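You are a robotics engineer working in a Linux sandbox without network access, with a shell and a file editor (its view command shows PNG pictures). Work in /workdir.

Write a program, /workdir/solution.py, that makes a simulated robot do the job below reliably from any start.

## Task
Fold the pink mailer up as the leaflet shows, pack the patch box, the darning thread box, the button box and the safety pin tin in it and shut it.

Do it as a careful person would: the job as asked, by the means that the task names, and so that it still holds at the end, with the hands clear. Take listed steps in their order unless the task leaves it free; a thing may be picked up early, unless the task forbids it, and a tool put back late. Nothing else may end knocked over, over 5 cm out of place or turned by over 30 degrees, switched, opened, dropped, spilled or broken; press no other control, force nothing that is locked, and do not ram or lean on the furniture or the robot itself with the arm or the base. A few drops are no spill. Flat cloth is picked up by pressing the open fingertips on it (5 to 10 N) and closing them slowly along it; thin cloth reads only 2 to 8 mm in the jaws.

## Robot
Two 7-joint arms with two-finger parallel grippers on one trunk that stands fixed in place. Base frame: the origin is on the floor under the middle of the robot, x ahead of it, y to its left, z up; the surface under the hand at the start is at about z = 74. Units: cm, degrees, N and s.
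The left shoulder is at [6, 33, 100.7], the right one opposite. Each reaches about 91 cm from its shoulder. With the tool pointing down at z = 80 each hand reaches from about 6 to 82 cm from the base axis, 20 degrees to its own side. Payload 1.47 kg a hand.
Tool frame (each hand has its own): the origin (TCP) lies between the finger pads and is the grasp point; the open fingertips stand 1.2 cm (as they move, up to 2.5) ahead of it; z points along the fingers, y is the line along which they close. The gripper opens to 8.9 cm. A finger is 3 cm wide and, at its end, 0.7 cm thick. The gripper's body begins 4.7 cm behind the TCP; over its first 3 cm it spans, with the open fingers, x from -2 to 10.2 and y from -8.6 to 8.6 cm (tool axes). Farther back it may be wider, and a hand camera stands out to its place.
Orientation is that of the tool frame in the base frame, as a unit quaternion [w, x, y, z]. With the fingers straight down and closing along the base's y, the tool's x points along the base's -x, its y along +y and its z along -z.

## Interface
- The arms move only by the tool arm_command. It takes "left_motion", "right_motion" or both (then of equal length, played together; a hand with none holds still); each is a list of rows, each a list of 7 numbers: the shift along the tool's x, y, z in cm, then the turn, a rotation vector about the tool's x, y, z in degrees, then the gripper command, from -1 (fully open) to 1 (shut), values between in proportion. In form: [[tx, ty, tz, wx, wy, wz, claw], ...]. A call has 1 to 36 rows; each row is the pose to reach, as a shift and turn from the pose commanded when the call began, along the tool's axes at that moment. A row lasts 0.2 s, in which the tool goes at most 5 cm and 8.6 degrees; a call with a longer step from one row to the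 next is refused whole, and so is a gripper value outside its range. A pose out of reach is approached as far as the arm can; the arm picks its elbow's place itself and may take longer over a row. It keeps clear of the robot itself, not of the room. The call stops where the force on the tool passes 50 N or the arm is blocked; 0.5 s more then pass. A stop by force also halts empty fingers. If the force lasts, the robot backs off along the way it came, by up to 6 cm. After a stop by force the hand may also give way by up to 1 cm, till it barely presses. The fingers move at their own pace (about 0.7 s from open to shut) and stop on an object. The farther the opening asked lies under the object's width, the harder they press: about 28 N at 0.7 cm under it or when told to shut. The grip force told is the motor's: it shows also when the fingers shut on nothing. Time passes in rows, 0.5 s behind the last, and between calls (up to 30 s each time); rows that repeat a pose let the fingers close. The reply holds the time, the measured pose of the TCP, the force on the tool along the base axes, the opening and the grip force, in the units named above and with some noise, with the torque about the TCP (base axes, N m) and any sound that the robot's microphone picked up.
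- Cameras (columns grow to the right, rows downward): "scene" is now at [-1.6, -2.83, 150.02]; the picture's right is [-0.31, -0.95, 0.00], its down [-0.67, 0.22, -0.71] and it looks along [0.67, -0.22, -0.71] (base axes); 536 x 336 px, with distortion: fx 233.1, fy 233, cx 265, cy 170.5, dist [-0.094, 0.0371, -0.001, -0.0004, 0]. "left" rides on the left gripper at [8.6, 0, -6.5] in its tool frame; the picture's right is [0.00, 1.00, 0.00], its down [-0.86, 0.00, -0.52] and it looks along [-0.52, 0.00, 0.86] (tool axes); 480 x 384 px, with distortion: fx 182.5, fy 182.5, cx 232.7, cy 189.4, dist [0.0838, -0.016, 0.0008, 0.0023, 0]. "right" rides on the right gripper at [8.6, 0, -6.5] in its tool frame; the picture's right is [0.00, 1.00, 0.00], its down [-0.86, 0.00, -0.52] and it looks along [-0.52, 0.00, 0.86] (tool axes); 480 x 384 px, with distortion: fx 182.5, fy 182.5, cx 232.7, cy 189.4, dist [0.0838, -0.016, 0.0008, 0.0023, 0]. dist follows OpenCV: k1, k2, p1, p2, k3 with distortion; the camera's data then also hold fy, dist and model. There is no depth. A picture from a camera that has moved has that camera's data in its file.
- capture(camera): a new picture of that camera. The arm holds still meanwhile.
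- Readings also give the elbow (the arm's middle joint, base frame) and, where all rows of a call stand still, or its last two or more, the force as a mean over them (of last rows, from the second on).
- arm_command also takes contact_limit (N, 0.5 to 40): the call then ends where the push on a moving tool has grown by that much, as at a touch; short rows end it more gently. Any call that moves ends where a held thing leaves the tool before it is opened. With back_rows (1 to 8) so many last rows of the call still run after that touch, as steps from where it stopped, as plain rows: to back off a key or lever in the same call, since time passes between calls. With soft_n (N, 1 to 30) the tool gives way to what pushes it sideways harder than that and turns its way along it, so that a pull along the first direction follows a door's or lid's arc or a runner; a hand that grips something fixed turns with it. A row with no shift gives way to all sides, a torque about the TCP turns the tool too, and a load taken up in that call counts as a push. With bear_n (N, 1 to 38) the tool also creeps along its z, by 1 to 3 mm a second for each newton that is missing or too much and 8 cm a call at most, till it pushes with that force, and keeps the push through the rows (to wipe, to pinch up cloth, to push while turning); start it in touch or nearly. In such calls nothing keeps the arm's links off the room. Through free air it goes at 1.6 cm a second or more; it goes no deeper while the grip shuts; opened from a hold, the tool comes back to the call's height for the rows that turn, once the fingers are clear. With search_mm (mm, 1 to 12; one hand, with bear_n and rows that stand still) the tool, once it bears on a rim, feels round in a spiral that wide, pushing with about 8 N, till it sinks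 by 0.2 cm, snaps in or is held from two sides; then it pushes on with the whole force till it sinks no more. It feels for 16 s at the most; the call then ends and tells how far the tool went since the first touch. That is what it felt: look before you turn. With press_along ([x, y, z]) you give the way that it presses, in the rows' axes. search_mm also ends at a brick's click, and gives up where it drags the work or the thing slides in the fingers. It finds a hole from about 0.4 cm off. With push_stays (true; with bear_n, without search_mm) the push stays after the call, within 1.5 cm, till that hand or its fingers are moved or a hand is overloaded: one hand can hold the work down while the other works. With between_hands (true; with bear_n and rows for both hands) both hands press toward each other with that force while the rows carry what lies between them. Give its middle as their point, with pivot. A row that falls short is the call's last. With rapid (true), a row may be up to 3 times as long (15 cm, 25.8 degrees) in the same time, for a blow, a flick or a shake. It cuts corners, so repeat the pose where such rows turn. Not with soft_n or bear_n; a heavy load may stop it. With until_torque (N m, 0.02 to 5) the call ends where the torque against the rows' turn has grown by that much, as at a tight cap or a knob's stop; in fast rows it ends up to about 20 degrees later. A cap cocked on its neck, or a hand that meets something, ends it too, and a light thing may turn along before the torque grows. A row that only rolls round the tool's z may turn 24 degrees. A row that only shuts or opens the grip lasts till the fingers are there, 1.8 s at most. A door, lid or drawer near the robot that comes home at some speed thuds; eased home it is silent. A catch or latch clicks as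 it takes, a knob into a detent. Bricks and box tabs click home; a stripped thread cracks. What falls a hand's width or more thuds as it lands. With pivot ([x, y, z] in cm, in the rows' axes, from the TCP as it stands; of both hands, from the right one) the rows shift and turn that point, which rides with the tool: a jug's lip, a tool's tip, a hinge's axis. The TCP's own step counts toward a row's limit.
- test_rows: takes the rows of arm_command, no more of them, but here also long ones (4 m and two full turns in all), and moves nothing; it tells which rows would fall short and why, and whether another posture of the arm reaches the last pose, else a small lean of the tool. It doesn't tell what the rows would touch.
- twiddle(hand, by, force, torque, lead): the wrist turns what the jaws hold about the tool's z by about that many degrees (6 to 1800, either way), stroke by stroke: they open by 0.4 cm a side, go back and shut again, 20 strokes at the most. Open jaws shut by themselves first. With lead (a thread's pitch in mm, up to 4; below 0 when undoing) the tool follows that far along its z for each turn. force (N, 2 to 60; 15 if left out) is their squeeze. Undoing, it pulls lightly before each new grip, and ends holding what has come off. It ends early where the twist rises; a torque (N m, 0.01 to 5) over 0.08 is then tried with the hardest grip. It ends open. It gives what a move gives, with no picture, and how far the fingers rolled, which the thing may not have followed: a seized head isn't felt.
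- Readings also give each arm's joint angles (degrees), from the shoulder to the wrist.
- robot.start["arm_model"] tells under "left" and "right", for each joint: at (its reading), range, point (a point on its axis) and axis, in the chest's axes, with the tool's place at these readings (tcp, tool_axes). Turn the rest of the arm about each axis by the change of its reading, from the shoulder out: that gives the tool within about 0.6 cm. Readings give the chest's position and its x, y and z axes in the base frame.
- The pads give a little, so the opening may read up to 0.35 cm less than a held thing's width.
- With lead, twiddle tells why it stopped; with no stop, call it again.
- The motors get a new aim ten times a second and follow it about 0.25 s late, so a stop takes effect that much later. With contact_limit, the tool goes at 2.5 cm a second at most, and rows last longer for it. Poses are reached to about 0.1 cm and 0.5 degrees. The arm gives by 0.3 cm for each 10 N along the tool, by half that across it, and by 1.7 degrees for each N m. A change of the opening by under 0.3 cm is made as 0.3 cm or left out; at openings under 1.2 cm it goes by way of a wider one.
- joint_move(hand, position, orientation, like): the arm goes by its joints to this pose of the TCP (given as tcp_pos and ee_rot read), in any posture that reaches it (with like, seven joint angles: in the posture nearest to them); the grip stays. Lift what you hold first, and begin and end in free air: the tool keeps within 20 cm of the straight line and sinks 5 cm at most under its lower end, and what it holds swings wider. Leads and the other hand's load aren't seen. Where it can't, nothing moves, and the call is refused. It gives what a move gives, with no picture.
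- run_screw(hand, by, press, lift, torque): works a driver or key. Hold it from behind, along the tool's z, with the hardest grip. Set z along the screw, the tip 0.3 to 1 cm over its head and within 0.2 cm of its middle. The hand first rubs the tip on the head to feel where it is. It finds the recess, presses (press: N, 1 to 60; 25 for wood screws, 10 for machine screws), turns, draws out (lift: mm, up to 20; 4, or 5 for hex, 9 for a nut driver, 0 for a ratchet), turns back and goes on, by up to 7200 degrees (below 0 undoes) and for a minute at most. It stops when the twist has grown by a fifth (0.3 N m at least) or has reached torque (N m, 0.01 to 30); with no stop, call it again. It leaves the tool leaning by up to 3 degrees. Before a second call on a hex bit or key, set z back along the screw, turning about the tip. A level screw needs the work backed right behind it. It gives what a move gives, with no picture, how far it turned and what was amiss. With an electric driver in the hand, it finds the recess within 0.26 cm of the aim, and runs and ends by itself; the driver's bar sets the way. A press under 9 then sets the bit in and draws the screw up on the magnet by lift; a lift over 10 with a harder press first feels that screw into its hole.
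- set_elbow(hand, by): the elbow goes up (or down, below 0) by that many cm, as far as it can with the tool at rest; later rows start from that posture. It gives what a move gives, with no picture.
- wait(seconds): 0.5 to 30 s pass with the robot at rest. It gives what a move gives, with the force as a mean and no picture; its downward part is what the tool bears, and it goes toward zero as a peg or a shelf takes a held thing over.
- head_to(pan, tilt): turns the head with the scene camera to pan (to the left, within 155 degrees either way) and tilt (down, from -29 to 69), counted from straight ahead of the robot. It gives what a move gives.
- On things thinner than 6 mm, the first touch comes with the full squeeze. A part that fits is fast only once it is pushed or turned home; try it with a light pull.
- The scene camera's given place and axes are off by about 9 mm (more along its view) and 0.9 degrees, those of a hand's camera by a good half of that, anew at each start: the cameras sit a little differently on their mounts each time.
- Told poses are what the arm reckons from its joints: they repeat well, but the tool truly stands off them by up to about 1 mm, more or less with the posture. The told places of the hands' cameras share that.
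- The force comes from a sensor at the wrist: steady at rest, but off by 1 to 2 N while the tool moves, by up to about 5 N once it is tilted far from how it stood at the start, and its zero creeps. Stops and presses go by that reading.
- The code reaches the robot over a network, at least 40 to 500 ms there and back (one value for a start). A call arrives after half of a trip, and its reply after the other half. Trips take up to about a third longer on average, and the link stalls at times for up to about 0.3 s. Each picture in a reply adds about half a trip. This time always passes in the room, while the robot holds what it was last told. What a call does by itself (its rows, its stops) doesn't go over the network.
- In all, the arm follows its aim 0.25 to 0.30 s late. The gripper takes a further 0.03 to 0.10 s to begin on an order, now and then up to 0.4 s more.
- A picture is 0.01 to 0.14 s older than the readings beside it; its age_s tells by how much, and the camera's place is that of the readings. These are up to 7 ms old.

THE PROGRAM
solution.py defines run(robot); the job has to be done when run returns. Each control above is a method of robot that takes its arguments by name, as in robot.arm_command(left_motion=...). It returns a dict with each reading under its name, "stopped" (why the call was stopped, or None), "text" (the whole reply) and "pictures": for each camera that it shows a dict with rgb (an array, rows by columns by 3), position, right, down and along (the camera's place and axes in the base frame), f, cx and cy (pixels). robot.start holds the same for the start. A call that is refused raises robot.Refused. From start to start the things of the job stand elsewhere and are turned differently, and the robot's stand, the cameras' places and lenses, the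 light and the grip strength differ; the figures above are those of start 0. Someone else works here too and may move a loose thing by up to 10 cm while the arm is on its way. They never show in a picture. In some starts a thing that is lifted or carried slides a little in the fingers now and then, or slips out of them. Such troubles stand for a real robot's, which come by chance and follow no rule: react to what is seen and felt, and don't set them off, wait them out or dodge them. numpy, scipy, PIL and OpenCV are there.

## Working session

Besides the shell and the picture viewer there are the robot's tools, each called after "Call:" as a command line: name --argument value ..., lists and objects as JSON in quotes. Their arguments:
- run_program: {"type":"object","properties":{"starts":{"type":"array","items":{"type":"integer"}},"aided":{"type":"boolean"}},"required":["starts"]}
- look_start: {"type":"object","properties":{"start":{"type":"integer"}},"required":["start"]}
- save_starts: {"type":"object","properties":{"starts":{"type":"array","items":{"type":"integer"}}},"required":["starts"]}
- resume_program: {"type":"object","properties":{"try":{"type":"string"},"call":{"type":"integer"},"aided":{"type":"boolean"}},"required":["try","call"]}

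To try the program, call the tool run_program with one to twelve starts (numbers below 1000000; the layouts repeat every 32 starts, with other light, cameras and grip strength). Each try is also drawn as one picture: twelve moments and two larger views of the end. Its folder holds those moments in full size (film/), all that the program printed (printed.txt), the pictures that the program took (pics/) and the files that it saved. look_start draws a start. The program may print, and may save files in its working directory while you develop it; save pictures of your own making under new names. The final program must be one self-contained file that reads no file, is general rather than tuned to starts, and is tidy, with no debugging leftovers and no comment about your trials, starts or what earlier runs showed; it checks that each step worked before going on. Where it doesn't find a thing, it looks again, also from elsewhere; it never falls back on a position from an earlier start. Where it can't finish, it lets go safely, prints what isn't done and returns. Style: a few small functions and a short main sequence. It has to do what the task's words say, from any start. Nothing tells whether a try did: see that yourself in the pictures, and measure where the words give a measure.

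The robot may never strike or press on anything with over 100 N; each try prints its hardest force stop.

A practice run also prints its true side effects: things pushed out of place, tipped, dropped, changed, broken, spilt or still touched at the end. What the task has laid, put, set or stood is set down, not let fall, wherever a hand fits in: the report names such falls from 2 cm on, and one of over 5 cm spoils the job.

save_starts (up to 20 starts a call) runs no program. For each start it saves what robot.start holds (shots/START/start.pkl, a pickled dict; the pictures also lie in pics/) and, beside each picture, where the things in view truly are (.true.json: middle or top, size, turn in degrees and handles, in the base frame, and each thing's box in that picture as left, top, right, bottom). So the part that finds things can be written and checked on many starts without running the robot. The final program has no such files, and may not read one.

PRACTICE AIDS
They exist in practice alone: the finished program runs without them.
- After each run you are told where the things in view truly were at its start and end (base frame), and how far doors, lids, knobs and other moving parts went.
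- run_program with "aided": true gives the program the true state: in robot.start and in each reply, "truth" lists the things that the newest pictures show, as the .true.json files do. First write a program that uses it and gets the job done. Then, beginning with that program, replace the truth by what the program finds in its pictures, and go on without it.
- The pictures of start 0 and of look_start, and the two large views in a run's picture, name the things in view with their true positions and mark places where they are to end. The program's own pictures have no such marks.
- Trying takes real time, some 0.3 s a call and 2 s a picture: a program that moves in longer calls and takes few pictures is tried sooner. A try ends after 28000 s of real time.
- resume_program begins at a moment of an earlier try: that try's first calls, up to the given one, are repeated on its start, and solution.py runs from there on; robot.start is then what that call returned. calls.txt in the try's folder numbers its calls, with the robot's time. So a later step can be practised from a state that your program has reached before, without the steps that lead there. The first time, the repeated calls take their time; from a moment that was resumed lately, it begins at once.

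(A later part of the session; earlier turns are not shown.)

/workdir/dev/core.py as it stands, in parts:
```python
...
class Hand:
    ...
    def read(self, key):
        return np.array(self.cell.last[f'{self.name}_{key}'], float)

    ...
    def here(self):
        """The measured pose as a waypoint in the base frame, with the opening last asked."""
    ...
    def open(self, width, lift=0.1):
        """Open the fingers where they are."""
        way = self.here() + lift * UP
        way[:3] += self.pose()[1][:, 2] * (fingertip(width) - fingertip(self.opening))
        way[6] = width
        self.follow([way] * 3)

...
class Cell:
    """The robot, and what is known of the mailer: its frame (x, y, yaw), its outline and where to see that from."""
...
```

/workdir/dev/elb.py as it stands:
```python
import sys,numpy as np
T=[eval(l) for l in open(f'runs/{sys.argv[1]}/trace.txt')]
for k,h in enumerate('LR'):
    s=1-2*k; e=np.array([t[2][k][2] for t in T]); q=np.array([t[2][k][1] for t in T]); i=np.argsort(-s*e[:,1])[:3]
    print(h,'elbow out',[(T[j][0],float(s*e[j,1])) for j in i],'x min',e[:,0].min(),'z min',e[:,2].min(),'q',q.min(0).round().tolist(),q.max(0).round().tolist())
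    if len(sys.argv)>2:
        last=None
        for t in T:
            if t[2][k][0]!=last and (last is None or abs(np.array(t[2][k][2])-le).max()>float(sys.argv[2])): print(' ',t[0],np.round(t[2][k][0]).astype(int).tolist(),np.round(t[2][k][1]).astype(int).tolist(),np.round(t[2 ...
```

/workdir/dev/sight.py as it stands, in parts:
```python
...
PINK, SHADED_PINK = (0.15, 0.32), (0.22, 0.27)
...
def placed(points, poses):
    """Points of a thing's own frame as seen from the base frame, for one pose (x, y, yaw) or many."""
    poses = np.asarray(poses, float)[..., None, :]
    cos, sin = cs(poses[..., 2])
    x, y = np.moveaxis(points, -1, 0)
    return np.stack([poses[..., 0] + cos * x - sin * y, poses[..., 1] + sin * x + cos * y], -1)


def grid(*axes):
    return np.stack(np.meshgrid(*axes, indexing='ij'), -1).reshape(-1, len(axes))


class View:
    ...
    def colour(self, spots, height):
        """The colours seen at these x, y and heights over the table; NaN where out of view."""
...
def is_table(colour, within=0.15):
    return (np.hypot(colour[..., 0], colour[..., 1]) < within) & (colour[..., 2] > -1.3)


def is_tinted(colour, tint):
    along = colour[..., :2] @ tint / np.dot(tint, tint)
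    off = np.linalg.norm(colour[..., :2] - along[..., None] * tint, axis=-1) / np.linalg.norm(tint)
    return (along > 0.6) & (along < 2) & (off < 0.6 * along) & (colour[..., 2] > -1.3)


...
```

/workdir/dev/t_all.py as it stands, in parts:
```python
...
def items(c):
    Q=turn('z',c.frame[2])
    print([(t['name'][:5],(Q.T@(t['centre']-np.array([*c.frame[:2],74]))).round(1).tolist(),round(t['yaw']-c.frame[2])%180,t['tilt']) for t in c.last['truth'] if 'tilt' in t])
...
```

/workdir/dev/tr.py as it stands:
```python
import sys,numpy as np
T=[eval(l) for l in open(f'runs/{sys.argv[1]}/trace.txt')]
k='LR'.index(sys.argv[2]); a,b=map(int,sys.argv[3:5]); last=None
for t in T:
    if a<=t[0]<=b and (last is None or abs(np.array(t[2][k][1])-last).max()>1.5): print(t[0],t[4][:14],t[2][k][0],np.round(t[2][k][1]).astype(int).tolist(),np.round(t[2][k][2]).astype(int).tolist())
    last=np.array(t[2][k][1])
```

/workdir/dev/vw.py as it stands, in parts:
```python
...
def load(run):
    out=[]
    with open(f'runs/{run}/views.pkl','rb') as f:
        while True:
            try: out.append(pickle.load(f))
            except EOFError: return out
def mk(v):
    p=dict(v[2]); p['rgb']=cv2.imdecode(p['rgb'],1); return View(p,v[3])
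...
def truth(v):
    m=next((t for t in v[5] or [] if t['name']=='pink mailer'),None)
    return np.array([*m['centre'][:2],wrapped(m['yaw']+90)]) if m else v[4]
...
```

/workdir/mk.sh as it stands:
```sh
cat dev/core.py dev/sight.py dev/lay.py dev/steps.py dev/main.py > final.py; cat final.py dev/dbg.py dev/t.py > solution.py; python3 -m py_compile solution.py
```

View /workdir/runs/073_start1020/film.png

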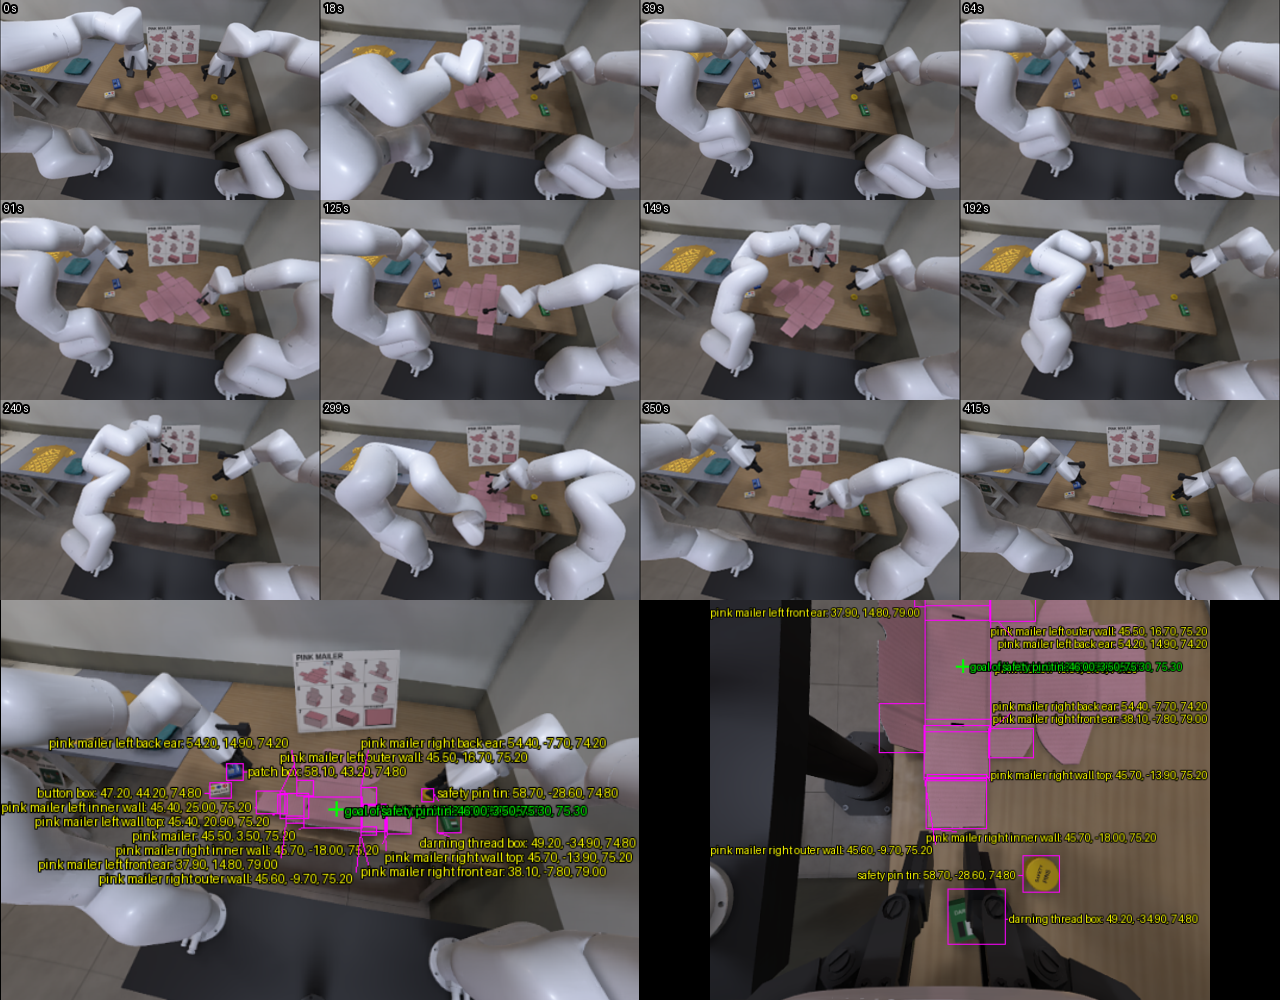

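View /workdir/runs/073_start1018/film.png

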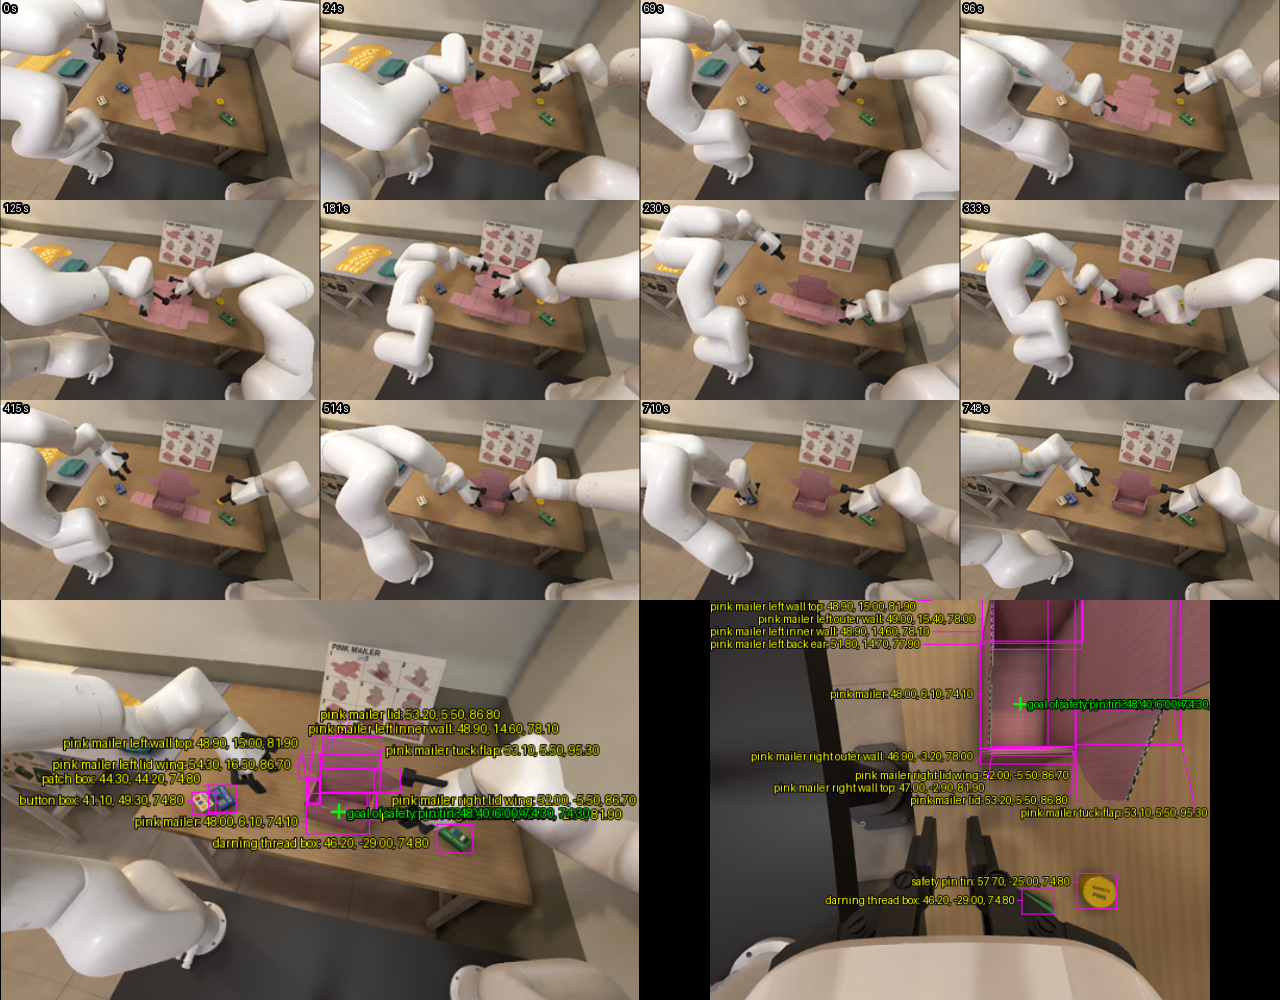

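```bash
cd /workdir; cp final.py final_v1.py; sh mk.sh; wc -l solution.py
```

```text
1175 solution.py
```

Call:
run_program --starts '[1012,1018,1020]' --aided true

```text
start 1012: the program ran to its end; ended at 790 s after 405 calls; force stops 0; side effects: none; picture: runs/074_start1012/film.png
truly, at the start (base frame, cm): pink mailer middle [46.8, 0.0, 74.1], turned -90.0 degrees; patch box middle [53.9, 31.8, 74.8], turned 95.0 degrees; pink mailer inside top [47.2, 0.0, 74.3], turned -90.0 degrees; darning thread box middle [45.4, -39.1, 74.8], turned 116.0 degrees; button box middle [42.6, 39.4, 74.8], turned -50.0 degrees; safety pin tin middle [59.6, -31.6, 74.8], turned -107.0 degrees; pink mailer right back ear middle [55.7, -11.3, 74.1], turned to 0.0 degrees (shut 90.0, open 0.0); pink mailer left outer wall middle [46.8, 13.2, 74.1], turned to -0.0 degrees (shut 90.0, open 0.0); pink mailer right lid wing middle [64.5, -11.0, 74.1], turned to 0.0 degrees (shut 90.0, open 0.0); pink mailer left wall top middle [46.8, 17.4, 74.1], turned to 0.0 degrees (shut 90.0, open 0.0); pink mailer right inner wall middle [46.8, -21.5, 74.1], turned to 0.0 degrees (shut 90.0, open 0.0); pink mailer right wall top middle [46.8, -17.4, 74.1], turned to 0.0 degrees (shut 90.0, open 0.0); pink mailer left front ear middle [37.9, 11.3, 74.1], turned to -0.0 degrees (shut 90.0, open 0.0); pink mailer left inner wall middle [46.8, 21.5, 74.1], turned to 0.0 degrees (shut 90.0, open 0.0); pink mailer right outer wall middle [46.8, -13.2, 74.1], turned to -0.0 degrees (shut 90.0, open 0.0); pink mailer left back ear middle [55.6, 11.3, 74.1], turned to 0.0 degrees (shut 90.0, open 0.0)
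truly, at the end (base frame, cm): pink mailer right wall top middle [46.4, -8.9, 81.9], turned to 86.9 degrees (shut 90.0, open 0.0); pink mailer left wall top middle [46.9, 9.1, 81.9], turned to 87.2 degrees (shut 90.0, open 0.0); pink mailer right outer wall middle [46.4, -9.2, 78.0], turned to 89.7 degrees (shut 90.0, open 0.0); pink mailer right lid wing middle [46.7, -7.9, 78.8], turned to 92.9 degrees (shut 90.0, open 0.0); pink mailer right inner wall middle [46.4, -8.5, 78.1], turned to 92.5 degrees (shut 90.0, open 0.0); pink mailer left outer wall middle [46.9, 9.5, 78.0], turned to 89.7 degrees (shut 90.0, open 0.0); pink mailer left lid wing middle [47.1, 8.3, 78.8], turned to 91.1 degrees (shut 90.0, open 0.0); pink mailer left inner wall middle [46.8, 8.8, 78.1], turned to 92.2 degrees (shut 90.0, open 0.0); pink mailer lid middle [46.6, 0.1, 81.6], turned to 91.5 degrees (shut 90.0, open 0.0); pink mailer front wall middle [41.4, 0.3, 78.0], turned to 89.3 degrees (shut 90.0, open 0.0); pink mailer tuck flap middle [41.7, 0.3, 77.9], turned to 88.2 degrees (shut 90.0, open 0.0); pink mailer back wall middle [51.7, 0.0, 78.0], turned to 91.0 degrees (shut 90.0, open 0.0)
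truly, parts that move: pink mailer right back ear turns from 90 (shut) to 0 (open) degrees: 0 at the start, -68.2 to 147.4 on the way, 89.5 at the end; pink mailer left outer wall turns from 90 (shut) to 0 (open) degrees: -0 at the start, -0 to 90.3 on the way, 89.7 at the end; pink mailer right lid wing turns from 90 (shut) to 0 (open) degrees: 0 at the start, 0 to 161.8 on the way, 92.9 at the end; pink mailer left wall top turns from 90 (shut) to 0 (open) degrees: 0 at the start, 0 to 97.7 on the way, 87.2 at the end; pink mailer right inner wall turns from 90 (shut) to 0 (open) degrees: 0 at the start, 0 to 109.1 on the way, 92.5 at the end; pink mailer right wall top turns from 90 (shut) to 0 (open) degrees: 0 at the start, -0.9 to 98 on the way, 86.9 at the end; pink mailer left front ear turns from 90 (shut) to 0 (open) degrees: -0 at the start, -24.6 to 151.1 on the way, 89.5 at the end; pink mailer left inner wall turns from 90 (shut) to 0 (open) degrees: 0 at the start, 0 to 108.9 on the way, 92.2 at the end
The mailer is folded, packed and shut.

start 1018: the program ran to its end; ended at 951 s after 421 calls; force stops 0; side effects: none; picture: runs/074_start1018/film.png
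truly, at the start (base frame, cm): pink mailer middle [51.8, 16.8, 74.1], turned -148.0 degrees; patch box middle [54.8, 40.2, 74.8], turned -117.0 degrees; pink mailer inside top [52.0, 16.4, 74.3], turned -148.0 degrees; darning thread box middle [46.2, -29.0, 74.8], turned 55.0 degrees; button box middle [41.2, 49.3, 74.8], turned -132.0 degrees; safety pin tin middle [57.7, -25.0, 74.8], turned -22.0 degrees; pink mailer left front ear middle [56.7, 30.3, 74.1], turned to -0.0 degrees (shut 90.0, open 0.0); pink mailer front wall middle [47.1, 24.4, 74.1], turned to 0.0 degrees (shut 90.0, open 0.0); pink mailer right back ear middle [46.9, 3.3, 74.1], turned to 0.0 degrees (shut 90.0, open 0.0); pink mailer right inner wall middle [33.6, 5.4, 74.1], turned to 0.0 degrees (shut 90.0, open 0.0); pink mailer right wall top middle [37.1, 7.6, 74.1], turned to 0.0 degrees (shut 90.0, open 0.0); pink mailer right lid wing middle [51.8, -4.1, 74.1], turned to 0.0 degrees (shut 90.0, open 0.0); pink mailer left outer wall middle [63.0, 23.8, 74.1], turned to -0.0 degrees (shut 90.0, open 0.0); pink mailer right outer wall middle [40.6, 9.8, 74.1], turned to -0.0 degrees (shut 90.0, open 0.0); pink mailer right front ear middle [37.6, 18.3, 74.1], turned to -0.0 degrees (shut 90.0, open 0.0); pink mailer left wall top middle [66.6, 26.0, 74.1], turned to 0.0 degrees (shut 90.0, open 0.0)
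truly, at the end (base frame, cm): pink mailer right wall top middle [46.4, -3.3, 81.8], turned to 90.8 degrees (shut 90.0, open 0.0); pink mailer left wall top middle [47.1, 14.7, 81.9], turned to 88.4 degrees (shut 90.0, open 0.0); pink mailer right outer wall middle [46.4, -3.6, 78.0], turned to 89.7 degrees (shut 90.0, open 0.0); pink mailer right lid wing middle [46.7, -2.3, 78.8], turned to 93.2 degrees (shut 90.0, open 0.0); pink mailer right inner wall middle [46.4, -2.9, 78.1], turned to 88.7 degrees (shut 90.0, open 0.0); pink mailer left outer wall middle [47.1, 15.1, 78.0], turned to 89.7 degrees (shut 90.0, open 0.0); pink mailer left lid wing middle [47.4, 13.8, 78.8], turned to 92.5 degrees (shut 90.0, open 0.0); pink mailer left inner wall middle [47.1, 14.3, 78.1], turned to 91.1 degrees (shut 90.0, open 0.0); pink mailer lid middle [46.8, 5.7, 81.7], turned to 91.3 degrees (shut 90.0, open 0.0); pink mailer front wall middle [41.6, 5.9, 78.0], turned to 89.3 degrees (shut 90.0, open 0.0); pink mailer tuck flap middle [41.9, 5.9, 78.0], turned to 88.4 degrees (shut 90.0, open 0.0); pink mailer back wall middle [51.9, 5.5, 78.0], turned to 91.0 degrees (shut 90.0, open 0.0)
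truly, parts that move: pink mailer left front ear turns from 90 (shut) to 0 (open) degrees: -0 at the start, -23.2 to 150 on the way, 89.5 at the end; pink mailer front wall turns from 90 (shut) to 0 (open) degrees: 0 at the start, 0 to 146.6 on the way, 89.3 at the end; pink mailer right back ear turns from 90 (shut) to 0 (open) degrees: 0 at the start, -68.5 to 146.4 on the way, 89.5 at the end; pink mailer right inner wall turns from 90 (shut) to 0 (open) degrees: 0 at the start, 0 to 108.3 on the way, 88.7 at the end; pink mailer right wall top turns from 90 (shut) to 0 (open) degrees: 0 at the start, -0.9 to 98 on the way, 90.8 at the end; pink mailer right lid wing turns from 90 (shut) to 0 (open) degrees: 0 at the start, 0 to 161.3 on the way, 93.2 at the end; pink mailer left outer wall turns from 90 (shut) to 0 (open) degrees: -0 at the start, -0 to 90.1 on the way, 89.7 at the end; pink mailer right outer wall turns from 90 (shut) to 0 (open) degrees: -0 at the start, -0 to 90.3 on the way, 89.7 at the end
The mailer is folded, packed and shut.

start 1020: the program ran to its end; ended at 377 s after 234 calls; force stops 0; side effects: none; picture: runs/074_start1020/film.png
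truly, at the start (base frame, cm): pink mailer middle [62.5, -1.0, 74.1], turned 32.0 degrees; patch box middle [58.1, 43.2, 74.8], turned -150.0 degrees; pink mailer inside top [62.3, -0.7, 74.3], turned 32.0 degrees; darning thread box middle [49.2, -34.9, 74.8], turned 13.0 degrees; button box middle [47.2, 44.2, 74.8], turned 115.0 degrees; safety pin tin middle [58.7, -28.6, 74.8], turned 71.0 degrees; pink mailer left front ear middle [57.7, -14.5, 74.1], turned to -0.0 degrees (shut 90.0, open 0.0); pink mailer left inner wall middle [44.3, -12.5, 74.1], turned to 0.0 degrees (shut 90.0, open 0.0); pink mailer left wall top middle [47.8, -10.3, 74.1], turned to 0.0 degrees (shut 90.0, open 0.0); pink mailer left outer wall middle [51.3, -8.0, 74.1], turned to -0.0 degrees (shut 90.0, open 0.0); pink mailer tuck flap middle [48.5, 21.3, 74.1], turned to -0.0 degrees (shut 90.0, open 0.0); pink mailer left lid wing middle [43.7, 8.1, 74.1], turned to 0.0 degrees (shut 90.0, open 0.0); pink mailer front wall middle [67.3, -8.6, 74.1], turned to 0.0 degrees (shut 90.0, open 0.0); pink mailer lid middle [53.0, 14.1, 74.1], turned to -0.0 degrees (shut 90.0, open 0.0); pink mailer left back ear middle [48.2, 0.5, 74.1], turned to 0.0 degrees (shut 90.0, open 0.0); pink mailer back wall middle [57.7, 6.6, 74.1], turned to -0.0 degrees (shut 90.0, open 0.0)
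truly, at the end (base frame, cm): pink mailer middle [46.7, 4.3, 75.3], turned -89.0 degrees; patch box middle [58.1, 43.2, 74.8], turned -150.0 degrees; pink mailer inside top [47.2, 4.3, 75.3], turned -89.0 degrees; darning thread box middle [49.2, -34.9, 74.8], turned 13.0 degrees; button box middle [47.2, 44.2, 74.8], turned 115.0 degrees; safety pin tin middle [58.7, -28.6, 74.8], turned 71.0 degrees; pink mailer left inner wall middle [46.3, 25.8, 75.3], turned to -0.0 degrees (shut 90.0, open 0.0); pink mailer right inner wall middle [47.2, -17.2, 75.3], turned to -0.0 degrees (shut 90.0, open 0.0); pink mailer left wall top middle [46.4, 21.7, 75.3], turned to 0.0 degrees (shut 90.0, open 0.0); pink mailer right wall top middle [47.1, -13.1, 75.3], turned to -0.0 degrees (shut 90.0, open 0.0); pink mailer left front ear middle [38.9, 15.4, 79.1], turned to 0.0 degrees (shut 90.0, open 0.0); pink mailer right front ear middle [39.4, -7.2, 79.1], turned to 0.0 degrees (shut 90.0, open 0.0); pink mailer left outer wall middle [46.4, 17.5, 75.3], turned to 0.0 degrees (shut 90.0, open 0.0); pink mailer right outer wall middle [47.0, -8.9, 75.3], turned to 0.0 degrees (shut 90.0, open 0.0); pink mailer left back ear middle [55.2, 15.8, 74.2], turned to 0.1 degrees (shut 90.0, open 0.0); pink mailer right back ear middle [55.7, -6.8, 74.2], turned to 0.1 degrees (shut 90.0, open 0.0)
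truly, parts that move: pink mailer left front ear turns from 90 (shut) to 0 (open) degrees: -0 at the start, -0 to -0 on the way, 0 at the end; pink mailer left inner wall turns from 90 (shut) to 0 (open) degrees: 0 at the start, 0 to 0 on the way, -0 at the end; pink mailer left wall top turns from 90 (shut) to 0 (open) degrees: 0 at the start, 0 to 0.1 on the way, 0 at the end; pink mailer left outer wall turns from 90 (shut) to 0 (open) degrees: -0 at the start, -0 to 3.1 on the way, 0 at the end; pink mailer tuck flap turns from 90 (shut) to 0 (open) degrees: -0 at the start, -0 to -0 on the way, 0 at the end; pink mailer left lid wing turns from 90 (shut) to 0 (open) degrees: 0 at the start, 0 to 0.1 on the way, 0.1 at the end; pink mailer front wall turns from 90 (shut) to 0 (open) degrees: 0 at the start, -0.2 to 74.2 on the way, 34.4 at the end; pink mailer lid turns from 90 (shut) to 0 (open) degrees: -0 at the start, -0 to 0.1 on the way, 0 at the end
Trouble trying to raise the back wall: the mailer is not in sight.
Trouble trying to raise the back wall: the mailer is not in sight.
Trouble trying to raise the back wall: the mailer is not in sight.
Trouble trying to raise the back wall: the mailer is not in sight.
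Trouble trying to raise the back wall: the mailer is not in sight.
Trouble trying to raise the back wall: the mailer is not in sight.
Not done: raise the back wall; raise the front wall; fold the left ears; fold the right ears; fold and latch the left side; fold and latch the right side; pack the patch box; pack the darning thread box; pack the button box; pack the safety pin tin; fold the left wing; fold the right wing; fold the tuck flap; shut the lid
```

```bash
cd /workdir; cp final_v1.py solution.py; grep -E "see#|mounts|>>|FAIL" runs/074_start1020/log.txt | cut -c1-150 | (head -5; echo ...; tail -28 | head -18); python3 dev/elb.py 074_start1012; grep -n "leave_rim\|JM" runs/074_start1012/log.txt | tail -22 | cut -c1-100 | head -8; cat dev/vw.py
```

```text
>> 0 lay the blank square | frame=[50.0, 0.0, 0.0] mounts=[[0.0, 0.0, 0.0, 0.0, 0.0, 0.0], [0.0, 0.0, 0.0, 0.0, 0.0, 0.0]]
  see#1 pink [ 62.3   0.7 122.5] err[-0.21  1.75  0.51] share 0.52 survey<lay_square
  see#5 pink [ 62.1  -1.8 122.3] err[-0.38 -0.76  0.34] share 0.64 locate<survey
  mounts [ 0.4 -0.5 -1.  -0.4 -0.2 -0.1] [ 0.3 -0.6 -0.4 -0.1 -0.1 -0.2] [0.36 0.75 0.79 0.59 0.84 0.34 0.83 0.97 0.8  0.61]
  see#30 pink [ 57.6  -5.2 132.3] err[-0.04 -0.23  0.33] share 0.79 locate<lay_square
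...
L elbow out [(90, 48.7), (43, 37.5), (168, 37.1)] x min -3.6 z min 110.48 q [-74.0, -40.0, -61.0, 71.0, -96.0, -0.0, -161.0] [60.0, 61.0, 119.0, 154.0, 90.0, 102.0, 142.0]
R elbow out [(117, 35.8), (118, 35.8), (116, 35.8)] x min -5.6 z min 121.6 q [-29.0, -32.0, -37.0, 97.0, -62.0, 20.0, -158.0] [48.0, 35.0, 62.0, 154.0, 85.0, 78.0, 143.0]
310:#293 park<locate JM 
323:#306 park<find_item JM 
341:#324 park<locate JM 
357:#339 rise<leave_rim R[-5.2 -1.2 12.4] F[-0.8  1.6  1.4] LlG=91
358:  !339 rise<leave_rim stopped in row 2 (right hand): the held thing left the tool
359:#340 rise<leave_rim R[-5.1 -0.9 13.9] F[-0.6  1.7  1.3] 
360:#341 leave_rim<fold_wing R[ -8.  -18.1  18.2] F[-0.2  1.1  1.2] 
361:#342 park<locate JM 
# usage: vw.py run n [n...] : montage of saved views with outline at true pose
import sys,pickle,glob
exec(open('final.py').read())
def load(run):
    out=[]
    with open(f'runs/{run}/views.pkl','rb') as f:
        while True:
            try: out.append(pickle.load(f))
            except EOFError: return out
def mk(v):
    p=dict(v[2]); p['rgb']=cv2.imdecode(p['rgb'],1); return View(p,v[3])
def px(view,spots,h):
    rays,lens=view.rays(spots,h),view.picture
    x,y=np.moveaxis(rays[...,:2]/np.maximum(rays[...,2:],1e-3),-1,0); k1,k2,p1,p2,_=lens['dist']; r=np.minimum(x*x+y*y,4); g=1+k1*r+k2*r*r
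    return np.stack([lens['cx']+lens['f']*(x*g+2*p1*x*y+p2*(r+2*x*x)),lens['cy']+lens['fy']*(y*g+2*p2*x*y+p1*(r+2*y*y))],-1)
def truth(v):
    m=next((t for t in v[5] or [] if t['name']=='pink mailer'),None)
    return np.array([*m['centre'][:2],wrapped(m['yaw']+90)]) if m else v[4]
if __name__=='__main__':
    V=load(sys.argv[1]); sh=globals()[sys.argv[2]]; ims=[]
    for n in sys.argv[3:]:
        v=next(v for v in V if v[0]==int(n)); w=mk(v); im=w.picture['rgb'][...,::-1].copy(); t=truth(v)
        P,N,H=w.outline(sh,t); ag=fit([w],sh,t)[1][0]
        for p,a in zip(px(w,P,H),ag): cv2.circle(im,tuple(int(round(q)) for q in p),1,(0,255,0) if a else (255,0,0),-1)
        cv2.putText(im,f'{n} {v[1]}',(5,15),0,.5,(0,255,255)); ims.append(cv2.resize(im,(480,384)))
    while len(ims)%2: ims.append(ims[0]*0)
    cv2.imwrite('tmp/m.png',np.vstack([np.hstack(ims[i:i+2]) for i in range(0,len(ims),2)]))
```

```bash
cd /workdir; grep -E "see#|>>|FAIL" runs/074_start1020/log.txt | cut -c1-110 | grep -A8 "start the back"; grep -E "see#" runs/074_start1020/log.txt | grep lay_sq | tail -2; python3 dev/tr.py 074_start1012 R 318 346; N=$(grep NONE runs/074_start1020/log.txt | head -4 | sed 's/.*see#\([0-9]*\).*/\1/' | tr '\n' ' '); echo $N; python3 dev/vw.py 074_start1020 CHAINS $N
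```

```text
>> 115 start the back crease | frame=[46.14, 4.44, 3.19] mounts=[[0.42, -0.51, -0.96, -0.36, -0.16, -0.14], [0
>> 130 start the front crease | frame=[46.14, 4.44, 3.19] mounts=[[0.42, -0.51, -0.96, -0.36, -0.16, -0.14], [
>> 140 raise the back wall | frame=[46.14, 4.44, 3.19] mounts=[[0.42, -0.51, -0.96, -0.36, -0.16, -0.14], [0.3
  see#142 pink NONE locate<look
  see#144 pink NONE locate<look
  see#149 pink NONE locate<look
  see#153 pink [46.8  4.4  1.7] err[-0.15 -0.14  0.73] share 0.73 locate<look
  see#159 pink NONE locate<look
  see#161 pink NONE locate<look
  see#111 pink NONE locate<lay_square
  see#115 pink [46.1  4.4  3.2] err[-0.06 -0.16  0.19] share 0.75 locate<lay_square
318 carry<pack [47.2, 0.3, 84.5, -10.2, -0.1, -181.3, 3.8] [15, 14, 27, 120, -20, 41, -123] [17, -28, 128]
319 set_down<pack [47.3, 0.3, 80.7, -9.5, 0.4, -181.3, 3.8] [17, 19, 25, 120, -24, 37, -120] [19, -27, 127]
320 set_down<pack [47.3, 0.2, 79.5, -9.9, 0.3, -181.3, 3.8] [17, 20, 24, 121, -26, 36, -119] [19, -27, 127]
322 rise<set_down [47.2, 0.2, 85.6, -9.9, 0.3, -181.3, 5.8] [15, 14, 27, 119, -19, 43, -124] [16, -28, 128]
323 pack [38.5, -19.6, 89.9, -10.1, 0.1, -251.0, 6.0] [4, -29, 21, 154, 8, 45, -91] [-4, -32, 129]
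324 park<locate [36.6, -16.6, 93.0, -0.9, -29.9, -271.3, 6.0] [5, -30, 5, 152, 39, 58, -101] [-4, -33, 129]
330 hold_rim<fold_ [41.7, -0.6, 85.0, -25.0, 0.4, -181.2, 8.0] [-9, 5, 56, 137, -47, 31, -93] [12, -30, 130]
331 hold_rim<fold_ [41.7, -0.7, 82.6, -25.0, 0.4, -181.2, 8.0] [-9, 11, 56, 136, -58, 32, -85] [15, -30, 129]
332 press<hold_rim [41.9, -0.6, 81.7, -25.5, 0.9, -181.4, 8.0] [-7, 14, 54, 135, -62, 34, -81] [16, -30, 128]
339 rise<leave_rim [41.6, -0.9, 86.4, -25.0, 0.6, -181.2, 8.0] [-14, 1, 61, 138, -40, 31, -99] [10, -29, 130]
340 rise<leave_rim [41.8, -0.5, 87.9, -25.6, 0.6, -181.3, 8.0] [-14, -2, 62, 137, -34, 32, -103] [9, -29, 130]
341 leave_rim<fold [38.5, -17.7, 92.2, -10.2, -9.7, -241.1, 8.0] [-1, -32, 23, 153, 25, 46, -114] [-6, -31, 128]
343 park<locate [36.5, -16.5, 93.0, -0.6, -30.2, -271.3, 8.0] [5, -29, 6, 152, 40, 57, -101] [-4, -33, 129]
75 87 99 111
```

View /workdir/tmp/m.png

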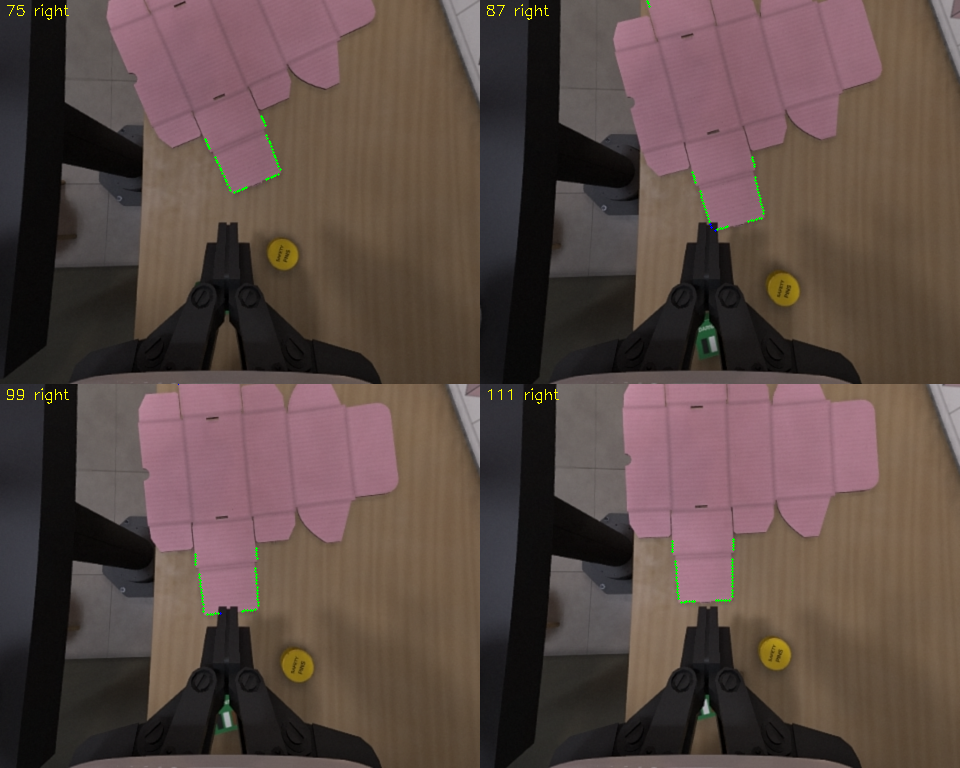

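```bash
cd /workdir; cat > dev/e12.py <<'EOF'
import sys
__name__='x'
exec(open('dev/vw.py').read())
V=load(sys.argv[1]); ims=[]
for n in sys.argv[2:]:
    v=next(v for v in V if v[0]==int(n)); w=mk(v); im=w.picture['rgb'][...,::-1].copy()
    logs=np.log(cv2.GaussianBlur(np.float32(w.picture['rgb']),(0,0),0.6)+4); raw=np.dstack([logs[...,0]-logs[...,1],logs[...,2]-logs[...,1],logs[...,1]])
    print(n,v[1],'ref',(raw-w.colours)[0,0].round(2))
    t=truth(v)
    for name,pts in (('table',[(-9,17),(9,18),(-3,28),(15,22),(27,12)]),('pink',[(0,20),(0,12),(0,0),(18,0)])):
        print(name,[ (w.colour(placed(np.array([p],float),t),0)[0]+(raw-w.colours)[0,0]).round(2).tolist() for p in pts])
    m=np.zeros_like(im); m[is_table(w.colours)]=(0,120,200); m[is_tinted(w.colours,PINK)]=(255,0,255)
    ims.append(np.hstack([im,m]))
cv2.imwrite('tmp/m.png',np.vstack(ims))
EOF
python3 dev/e12.py 074_start1020 110 142
```

```text
110 left ref [ 0.21 -0.3   4.6 ]
table [[0.10000000149011612, -0.10000000149011612, 4.820000171661377], [0.11999999731779099, -0.15000000596046448, 4.710000038146973], [0.11999999731779099, -0.14000000059604645, 4.710000038146973], [0.14000000059604645, -0.20000000298023224, 4.639999866485596], [0.14000000059604645, -0.1899999976158142, 4.679999828338623]]
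pink [[0.2800000011920929, 0.15000000596046448, 4.75], [0.2800000011920929, 0.15000000596046448, 4.75], [0.28999999165534973, 0.1599999964237213, 4.679999828338623], [0.2800000011920929, 0.15000000596046448, 4.760000228881836]]
142 left ref [ 0.21 -0.3   4.6 ]
table [[0.10999999940395355, -0.10999999940395355, 4.800000190734863], [0.14000000059604645, -0.1899999976158142, 4.690000057220459], [-0.019999999552965164, 0.10999999940395355, 3.5999999046325684], [0.15000000596046448, -0.20000000298023224, 4.699999809265137], [0.14000000059604645, -0.1899999976158142, 4.710000038146973]]
pink [[0.2800000011920929, 0.14000000059604645, 4.78000020980835], [0.2800000011920929, 0.15000000596046448, 4.78000020980835], [0.30000001192092896, 0.15000000596046448, 4.71999979019165], [0.27000001072883606, 0.1599999964237213, 4.869999885559082]]
```

View /workdir/tmp/m.png

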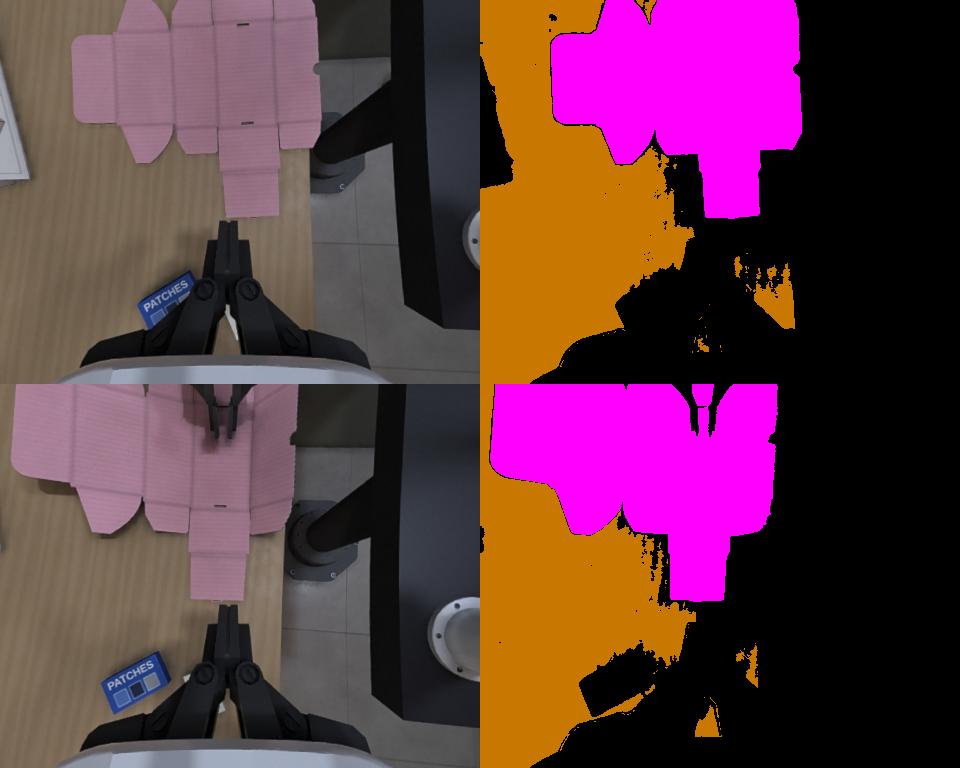

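```bash
cd /workdir; ls shots | wc -l; ls shots | tr '\n' ' ' | head -c 400; echo; ls runs/*/views.pkl | wc -l; ls runs/*/views.pkl | sed 's/runs\///; s/_start/:/; s/\/views.pkl//' | tail -60 | tr '\n' ' '; du -sh runs; df -h . | tail -1; nproc; cat dev/vi.py
```

```text
32
0 1 10 11 12 13 14 15 16 17 18 19 2 20 21 22 23 24 25 26 27 28 29 3 30 31 4 5 6 7 8 9 
81
062:32 062:33 062:34 062:35 062:36 062:37 063:35 064:38 064:40 064:42 064:43 064:44 064:45 065:45 065:46 065:47 065:48 065:49 065:50 065:51 065:52 066:45 066:47 066:53 066:54 066:55 066:56 066:57 066:59 067:53 068:39 068:41 068:58 068:60 068:61 068:62 068:63 068:70 068:74 068:76 069:76 070:106 070:108 070:64 070:65 070:66 070:67 070:68 070:69 070:72 070:75 071:102 071:64 071:67 071:73 071:77 071:90 074:1012 074:1018 074:1020 3.5G	runs
/dev/vda        252G  4.9G   77G   6% /
2
# usage: vi.py run:item:n ... : crops of saved views with found outline
import sys; A=sys.argv[1:]; __name__='m'
exec(open('dev/vw.py').read())
ims=[]
for a in A:
    run,it,n=a.split(':'); name=next(k for k in ITEMS if k.startswith(it)); sh=ITEMS[name]
    v=next(v for v in load(run) if v[0]==int(n)); w=mk(v); t=next(t for t in v[5] if t['name']==name); t=np.array([*t['centre'][:2],t['yaw']])
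    p=spot_item(w,sh,t+grid(range(-12,13),range(-12,13),range(0,180,10))); im=w.picture['rgb'][...,::-1].copy()
    c0=px(w,t[None,:2],0.8)[0].astype(int); S=100; im=cv2.copyMakeBorder(im,S,S,S,S,0)[c0[1]:c0[1]+2*S,c0[0]:c0[0]+2*S]; im=cv2.resize(im,None,fx=2,fy=2,interpolation=cv2.INTER_CUBIC)
    to=lambda q:tuple(((q-c0+S+.5)*2).round().astype(int).tolist())
    P,N,H=w.outline(sh,t)
    for q in px(w,P,H): cv2.circle(im,to(q),1,(255,0,0),-1)
    col=w.colour(P-.35*N,sh.heights); al=col[:,:2]@sh.tint/(sh.tint@sh.tint)
    print(a,'true likeness',likeness(w,sh,t[None],.12),'along',np.nanpercentile(al,[10,50,90]).round(2),'col',np.nanmedian(col,0).round(2),'tinted',is_tinted(col,sh.tint).mean().round(2))
    if p is not None:
        P,N,H=w.outline(sh,p)
        for q in px(w,P,H): cv2.circle(im,to(q),1,(0,255,0),-1)
    cv2.putText(im,a[-12:],(5,15),0,.5,(0,255,255)); ims.append(im)
while len(ims)%3: ims.append(ims[0]*0)
cv2.imwrite('tmp/m.png',np.vstack([np.hstack(ims[i:i+3]) for i in range(0,len(ims),3)]))
```

```bash
cd /workdir; cat > dev/e13.py <<'EOF'
import sys,os
__name__='x'
exec(open('dev/vw.py').read())
G=grid(np.arange(35,80),np.arange(-50,50))
out=[]
for d in sorted(glob.glob('runs/06[4-9]*/views.pkl')+glob.glob('runs/07*/views.pkl')):
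    run=d.split('/')[1]
    for v in load(run):
        w=mk(v)
        logs=np.log(cv2.GaussianBlur(np.float32(w.picture['rgb']),(0,0),0.6)+4); raw=np.dstack([logs[...,0]-logs[...,1],logs[...,2]-logs[...,1],logs[...,1]])
        old=(raw-w.colours)[0,0]; w.colours=raw
        seen=w.colour(G,0); seen=seen[np.isfinite(seen[:,0])]
        out.append((run,v[0],v[1],v[6],old,seen.astype(np.float16)))
pickle.dump(out,open('tmp/seen.pkl','wb'))
print(len(out))
EOF
time python3 dev/e13.py
```

```text
Still running in the background as job /tmp/bash_jobs.1000/867ea6c03507 (pid 10591).
```

Call:
save_starts --starts '[2000,2001,2002,2003,2004,2005,2006,2007,2008,2009,2010,2011,2012,2013,2014,2015,2016,2017,2018,2019]'

```text
shots/2000: start.pkl, pics/000_scene.true.json, pics/000_right.true.json, pics/000_left.true.json
shots/2001: start.pkl, pics/000_scene.true.json, pics/000_right.true.json, pics/000_left.true.json
shots/2002: start.pkl, pics/000_scene.true.json, pics/000_right.true.json, pics/000_left.true.json
shots/2003: start.pkl, pics/000_scene.true.json, pics/000_right.true.json, pics/000_left.true.json
shots/2004: start.pkl, pics/000_scene.true.json, pics/000_right.true.json, pics/000_left.true.json
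shots/2005: start.pkl, pics/000_scene.true.json, pics/000_right.true.json, pics/000_left.true.json
shots/2006: start.pkl, pics/000_scene.true.json, pics/000_right.true.json, pics/000_left.true.json
shots/2007: start.pkl, pics/000_scene.true.json, pics/000_right.true.json, pics/000_left.true.json
shots/2008: start.pkl, pics/000_scene.true.json, pics/000_right.true.json, pics/000_left.true.json
shots/2009: start.pkl, pics/000_scene.true.json, pics/000_right.true.json, pics/000_left.true.json
shots/2010: start.pkl, pics/000_scene.true.json, pics/000_right.true.json, pics/000_left.true.json
shots/2011: start.pkl, pics/000_scene.true.json, pics/000_right.true.json, pics/000_left.true.json
shots/2012: start.pkl, pics/000_scene.true.json, pics/000_right.true.json, pics/000_left.true.json
shots/2013: start.pkl, pics/000_scene.true.json, pics/000_right.true.json, pics/000_left.true.json
shots/2014: start.pkl, pics/000_scene.true.json, pics/000_right.true.json, pics/000_left.true.json
shots/2015: start.pkl, pics/000_scene.true.json, pics/000_right.true.json, pics/000_left.true.json
shots/2016: start.pkl, pics/000_scene.true.json, pics/000_right.true.json, pics/000_left.true.json
shots/2017: start.pkl, pics/000_scene.true.json, pics/000_right.true.json, pics/000_left.true.json
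shots/2018: start.pkl, pics/000_scene.true.json, pics/000_right.true.json, pics/000_left.true.json
shots/2019: start.pkl, pics/000_scene.true.json, pics/000_right.true.json, pics/000_left.true.json
```

```bash
cd /workdir; sed -i 's/old=(raw-w.colours)\[0,0\];/old=(raw[0,0]-w.colours[0,0]);/' dev/e13.py; time timeout 550 python3 dev/e13.py
cat > dev/e14.py <<'EOF'
import pickle,numpy as np,collections
O=pickle.load(open('tmp/seen.pkl','rb'))
def new(seen,q=10,span=0.15):
    s=seen[(seen[:,1]>-0.7)&(seen[:,0]<0.45)&(seen[:,2]>3.6)&(seen[:,0]>seen[:,1]+0.15)&(seen[:,0]>0.03)]
    if len(s)<20: return np.array([np.nan]*3)
    return np.median(s[s[:,1]<np.percentile(s[:,1],q)+span],0)
by=collections.defaultdict(list)
for run,n,cam,who,old,seen in O:
    seen=seen.astype(float); by[run,cam].append((n,who,old,new(seen),len(seen)))
np.set_printoptions(precision=2,suppress=True,linewidth=200)
M=[];dev=[];devo=[]
for k,L in by.items():
    if k[1]=='scene': continue
    N=np.array([l[3] for l in L]); m=np.nanmedian(N,0); M.append(m)
    for l in L:
        dev.append((np.hypot(*(l[3]-m)[:2]),k,l[0],l[1],l[3]-m,l[2]-m)); devo.append(np.hypot(*(l[2]-m)[:2]))
M=np.array(M); print('ref range',M.min(0),M.max(0),M.std(0),'r-b',np.percentile(M[:,0]-M[:,1],[0,5,50,95,100]))
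d=np.array([x[0] for x in dev]); print('new dev',np.nanpercentile(d,[50,90,99,99.9,100]),np.isnan(d).sum(),'old',np.percentile(devo,[50,90,99,99.9,100]))
for x in sorted([x for x in dev if np.isfinite(x[0])],key=lambda x:-x[0])[:10]: print(*x[1:])
EOF
python3 dev/e14.py
```

```text
3921
ref range [ 0.13 -0.39  4.32] [ 0.33 -0.19  4.96] [0.03 0.04 0.12] r-b [0.33 0.41 0.53 0.63 0.72]
new dev [0.01 0.02 0.04 0.05 0.06] 0 old [0.01 0.02 0.13 0.13 0.13]
('066_start54', 'right') 244 pick_up<pack [-0.02  0.05  0.05] [-0.02  0.05  0.05]
('066_start45', 'right') 293 pick_up<pack [-0.02  0.05 -0.03] [-0.02  0.05 -0.03]
('066_start54', 'right') 246 pick_up<pack [-0.02  0.05  0.  ] [-0.02  0.05 -0.  ]
('070_start68', 'right') 262 pick_up<pack [-0.02  0.05 -0.03] [-0.02  0.04 -0.04]
('066_start54', 'right') 248 pick_up<pack [-0.02  0.05 -0.09] [-0.02  0.05 -0.11]
('066_start45', 'right') 295 pick_up<pack [-0.02  0.05  0.  ] [-0.02  0.05  0.  ]
('071_start102', 'right') 288 pick_up<pack [-0.02  0.04  0.11] [-0.02  0.04  0.11]
('065_start51', 'right') 239 pick_up<pack [-0.02  0.04 -0.  ] [-0.02  0.04 -0.01]
('070_start106', 'left') 266 pick_up<pack [-0.02  0.04  0.  ] [-0.02  0.05 -0.02]
('070_start72', 'left') 225 pick_up<pack [-0.01  0.04  0.01] [-0.02  0.05 -0.06]
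real	0m35.867s
user	0m33.698s
sys	0m1.992s
```

```bash
cd /workdir; cat > dev/t.py <<'EOF'
def run(robot):
    c=Cell(robot)
    for h in c.hands: print(h.name,h.here(),h.read('joint angles'),h.read('elbow'))
    print(robot.start['text'][-600:])
    print([(j['range']) for j in robot.start['arm_model']['right']['joints']] if 'arm_model' in robot.start else robot.start.keys())
EOF
sh mk.sh; python3 -c "
import pickle;s=pickle.load(open('shots/0/start.pkl','rb'));print(s['arm_model']['right'])"
```

```text
{'at': [71.85, -19.78, -57.74, 118.62, -17.39, 72.88, -159.05], 'range': [[-175.0, 175.0], [-116.0, 118.0], [-175.0, 175.0], [-3.0, 181.0], [-175.0, 175.0], [-95.0, 178.0], [-175.0, 175.0]], 'point': [[6.0, -33.0, 0.0], [6.0, -33.0, 0.0], [2.91, -42.42, 27.57], [7.95, -41.3, 28.52], [41.39, -30.98, 25.58], [41.39, -30.98, 25.58], [48.51, -28.26, 15.9]], 'axis': [[0.0, 0.0, 1.0], [-0.9502, 0.3115, 0.0], [-0.1054, -0.3216, 0.941], [-0.2594, 0.9224, 0.2861], [0.8932, 0.3418, -0.2922], [-0.3573, 0.934, 0.0004], [0.0019, 0.0011, -1.0]], 'slides': [False, False, False, False, False, False, False], 'tcp': [48.54, -28.24, 0.92], 'tool_axes': [[-1.0, 0.0002, -0.0019], [0.0002, 1.0, 0.0011], [0.0019, 0.0011, -1.0]]}
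```

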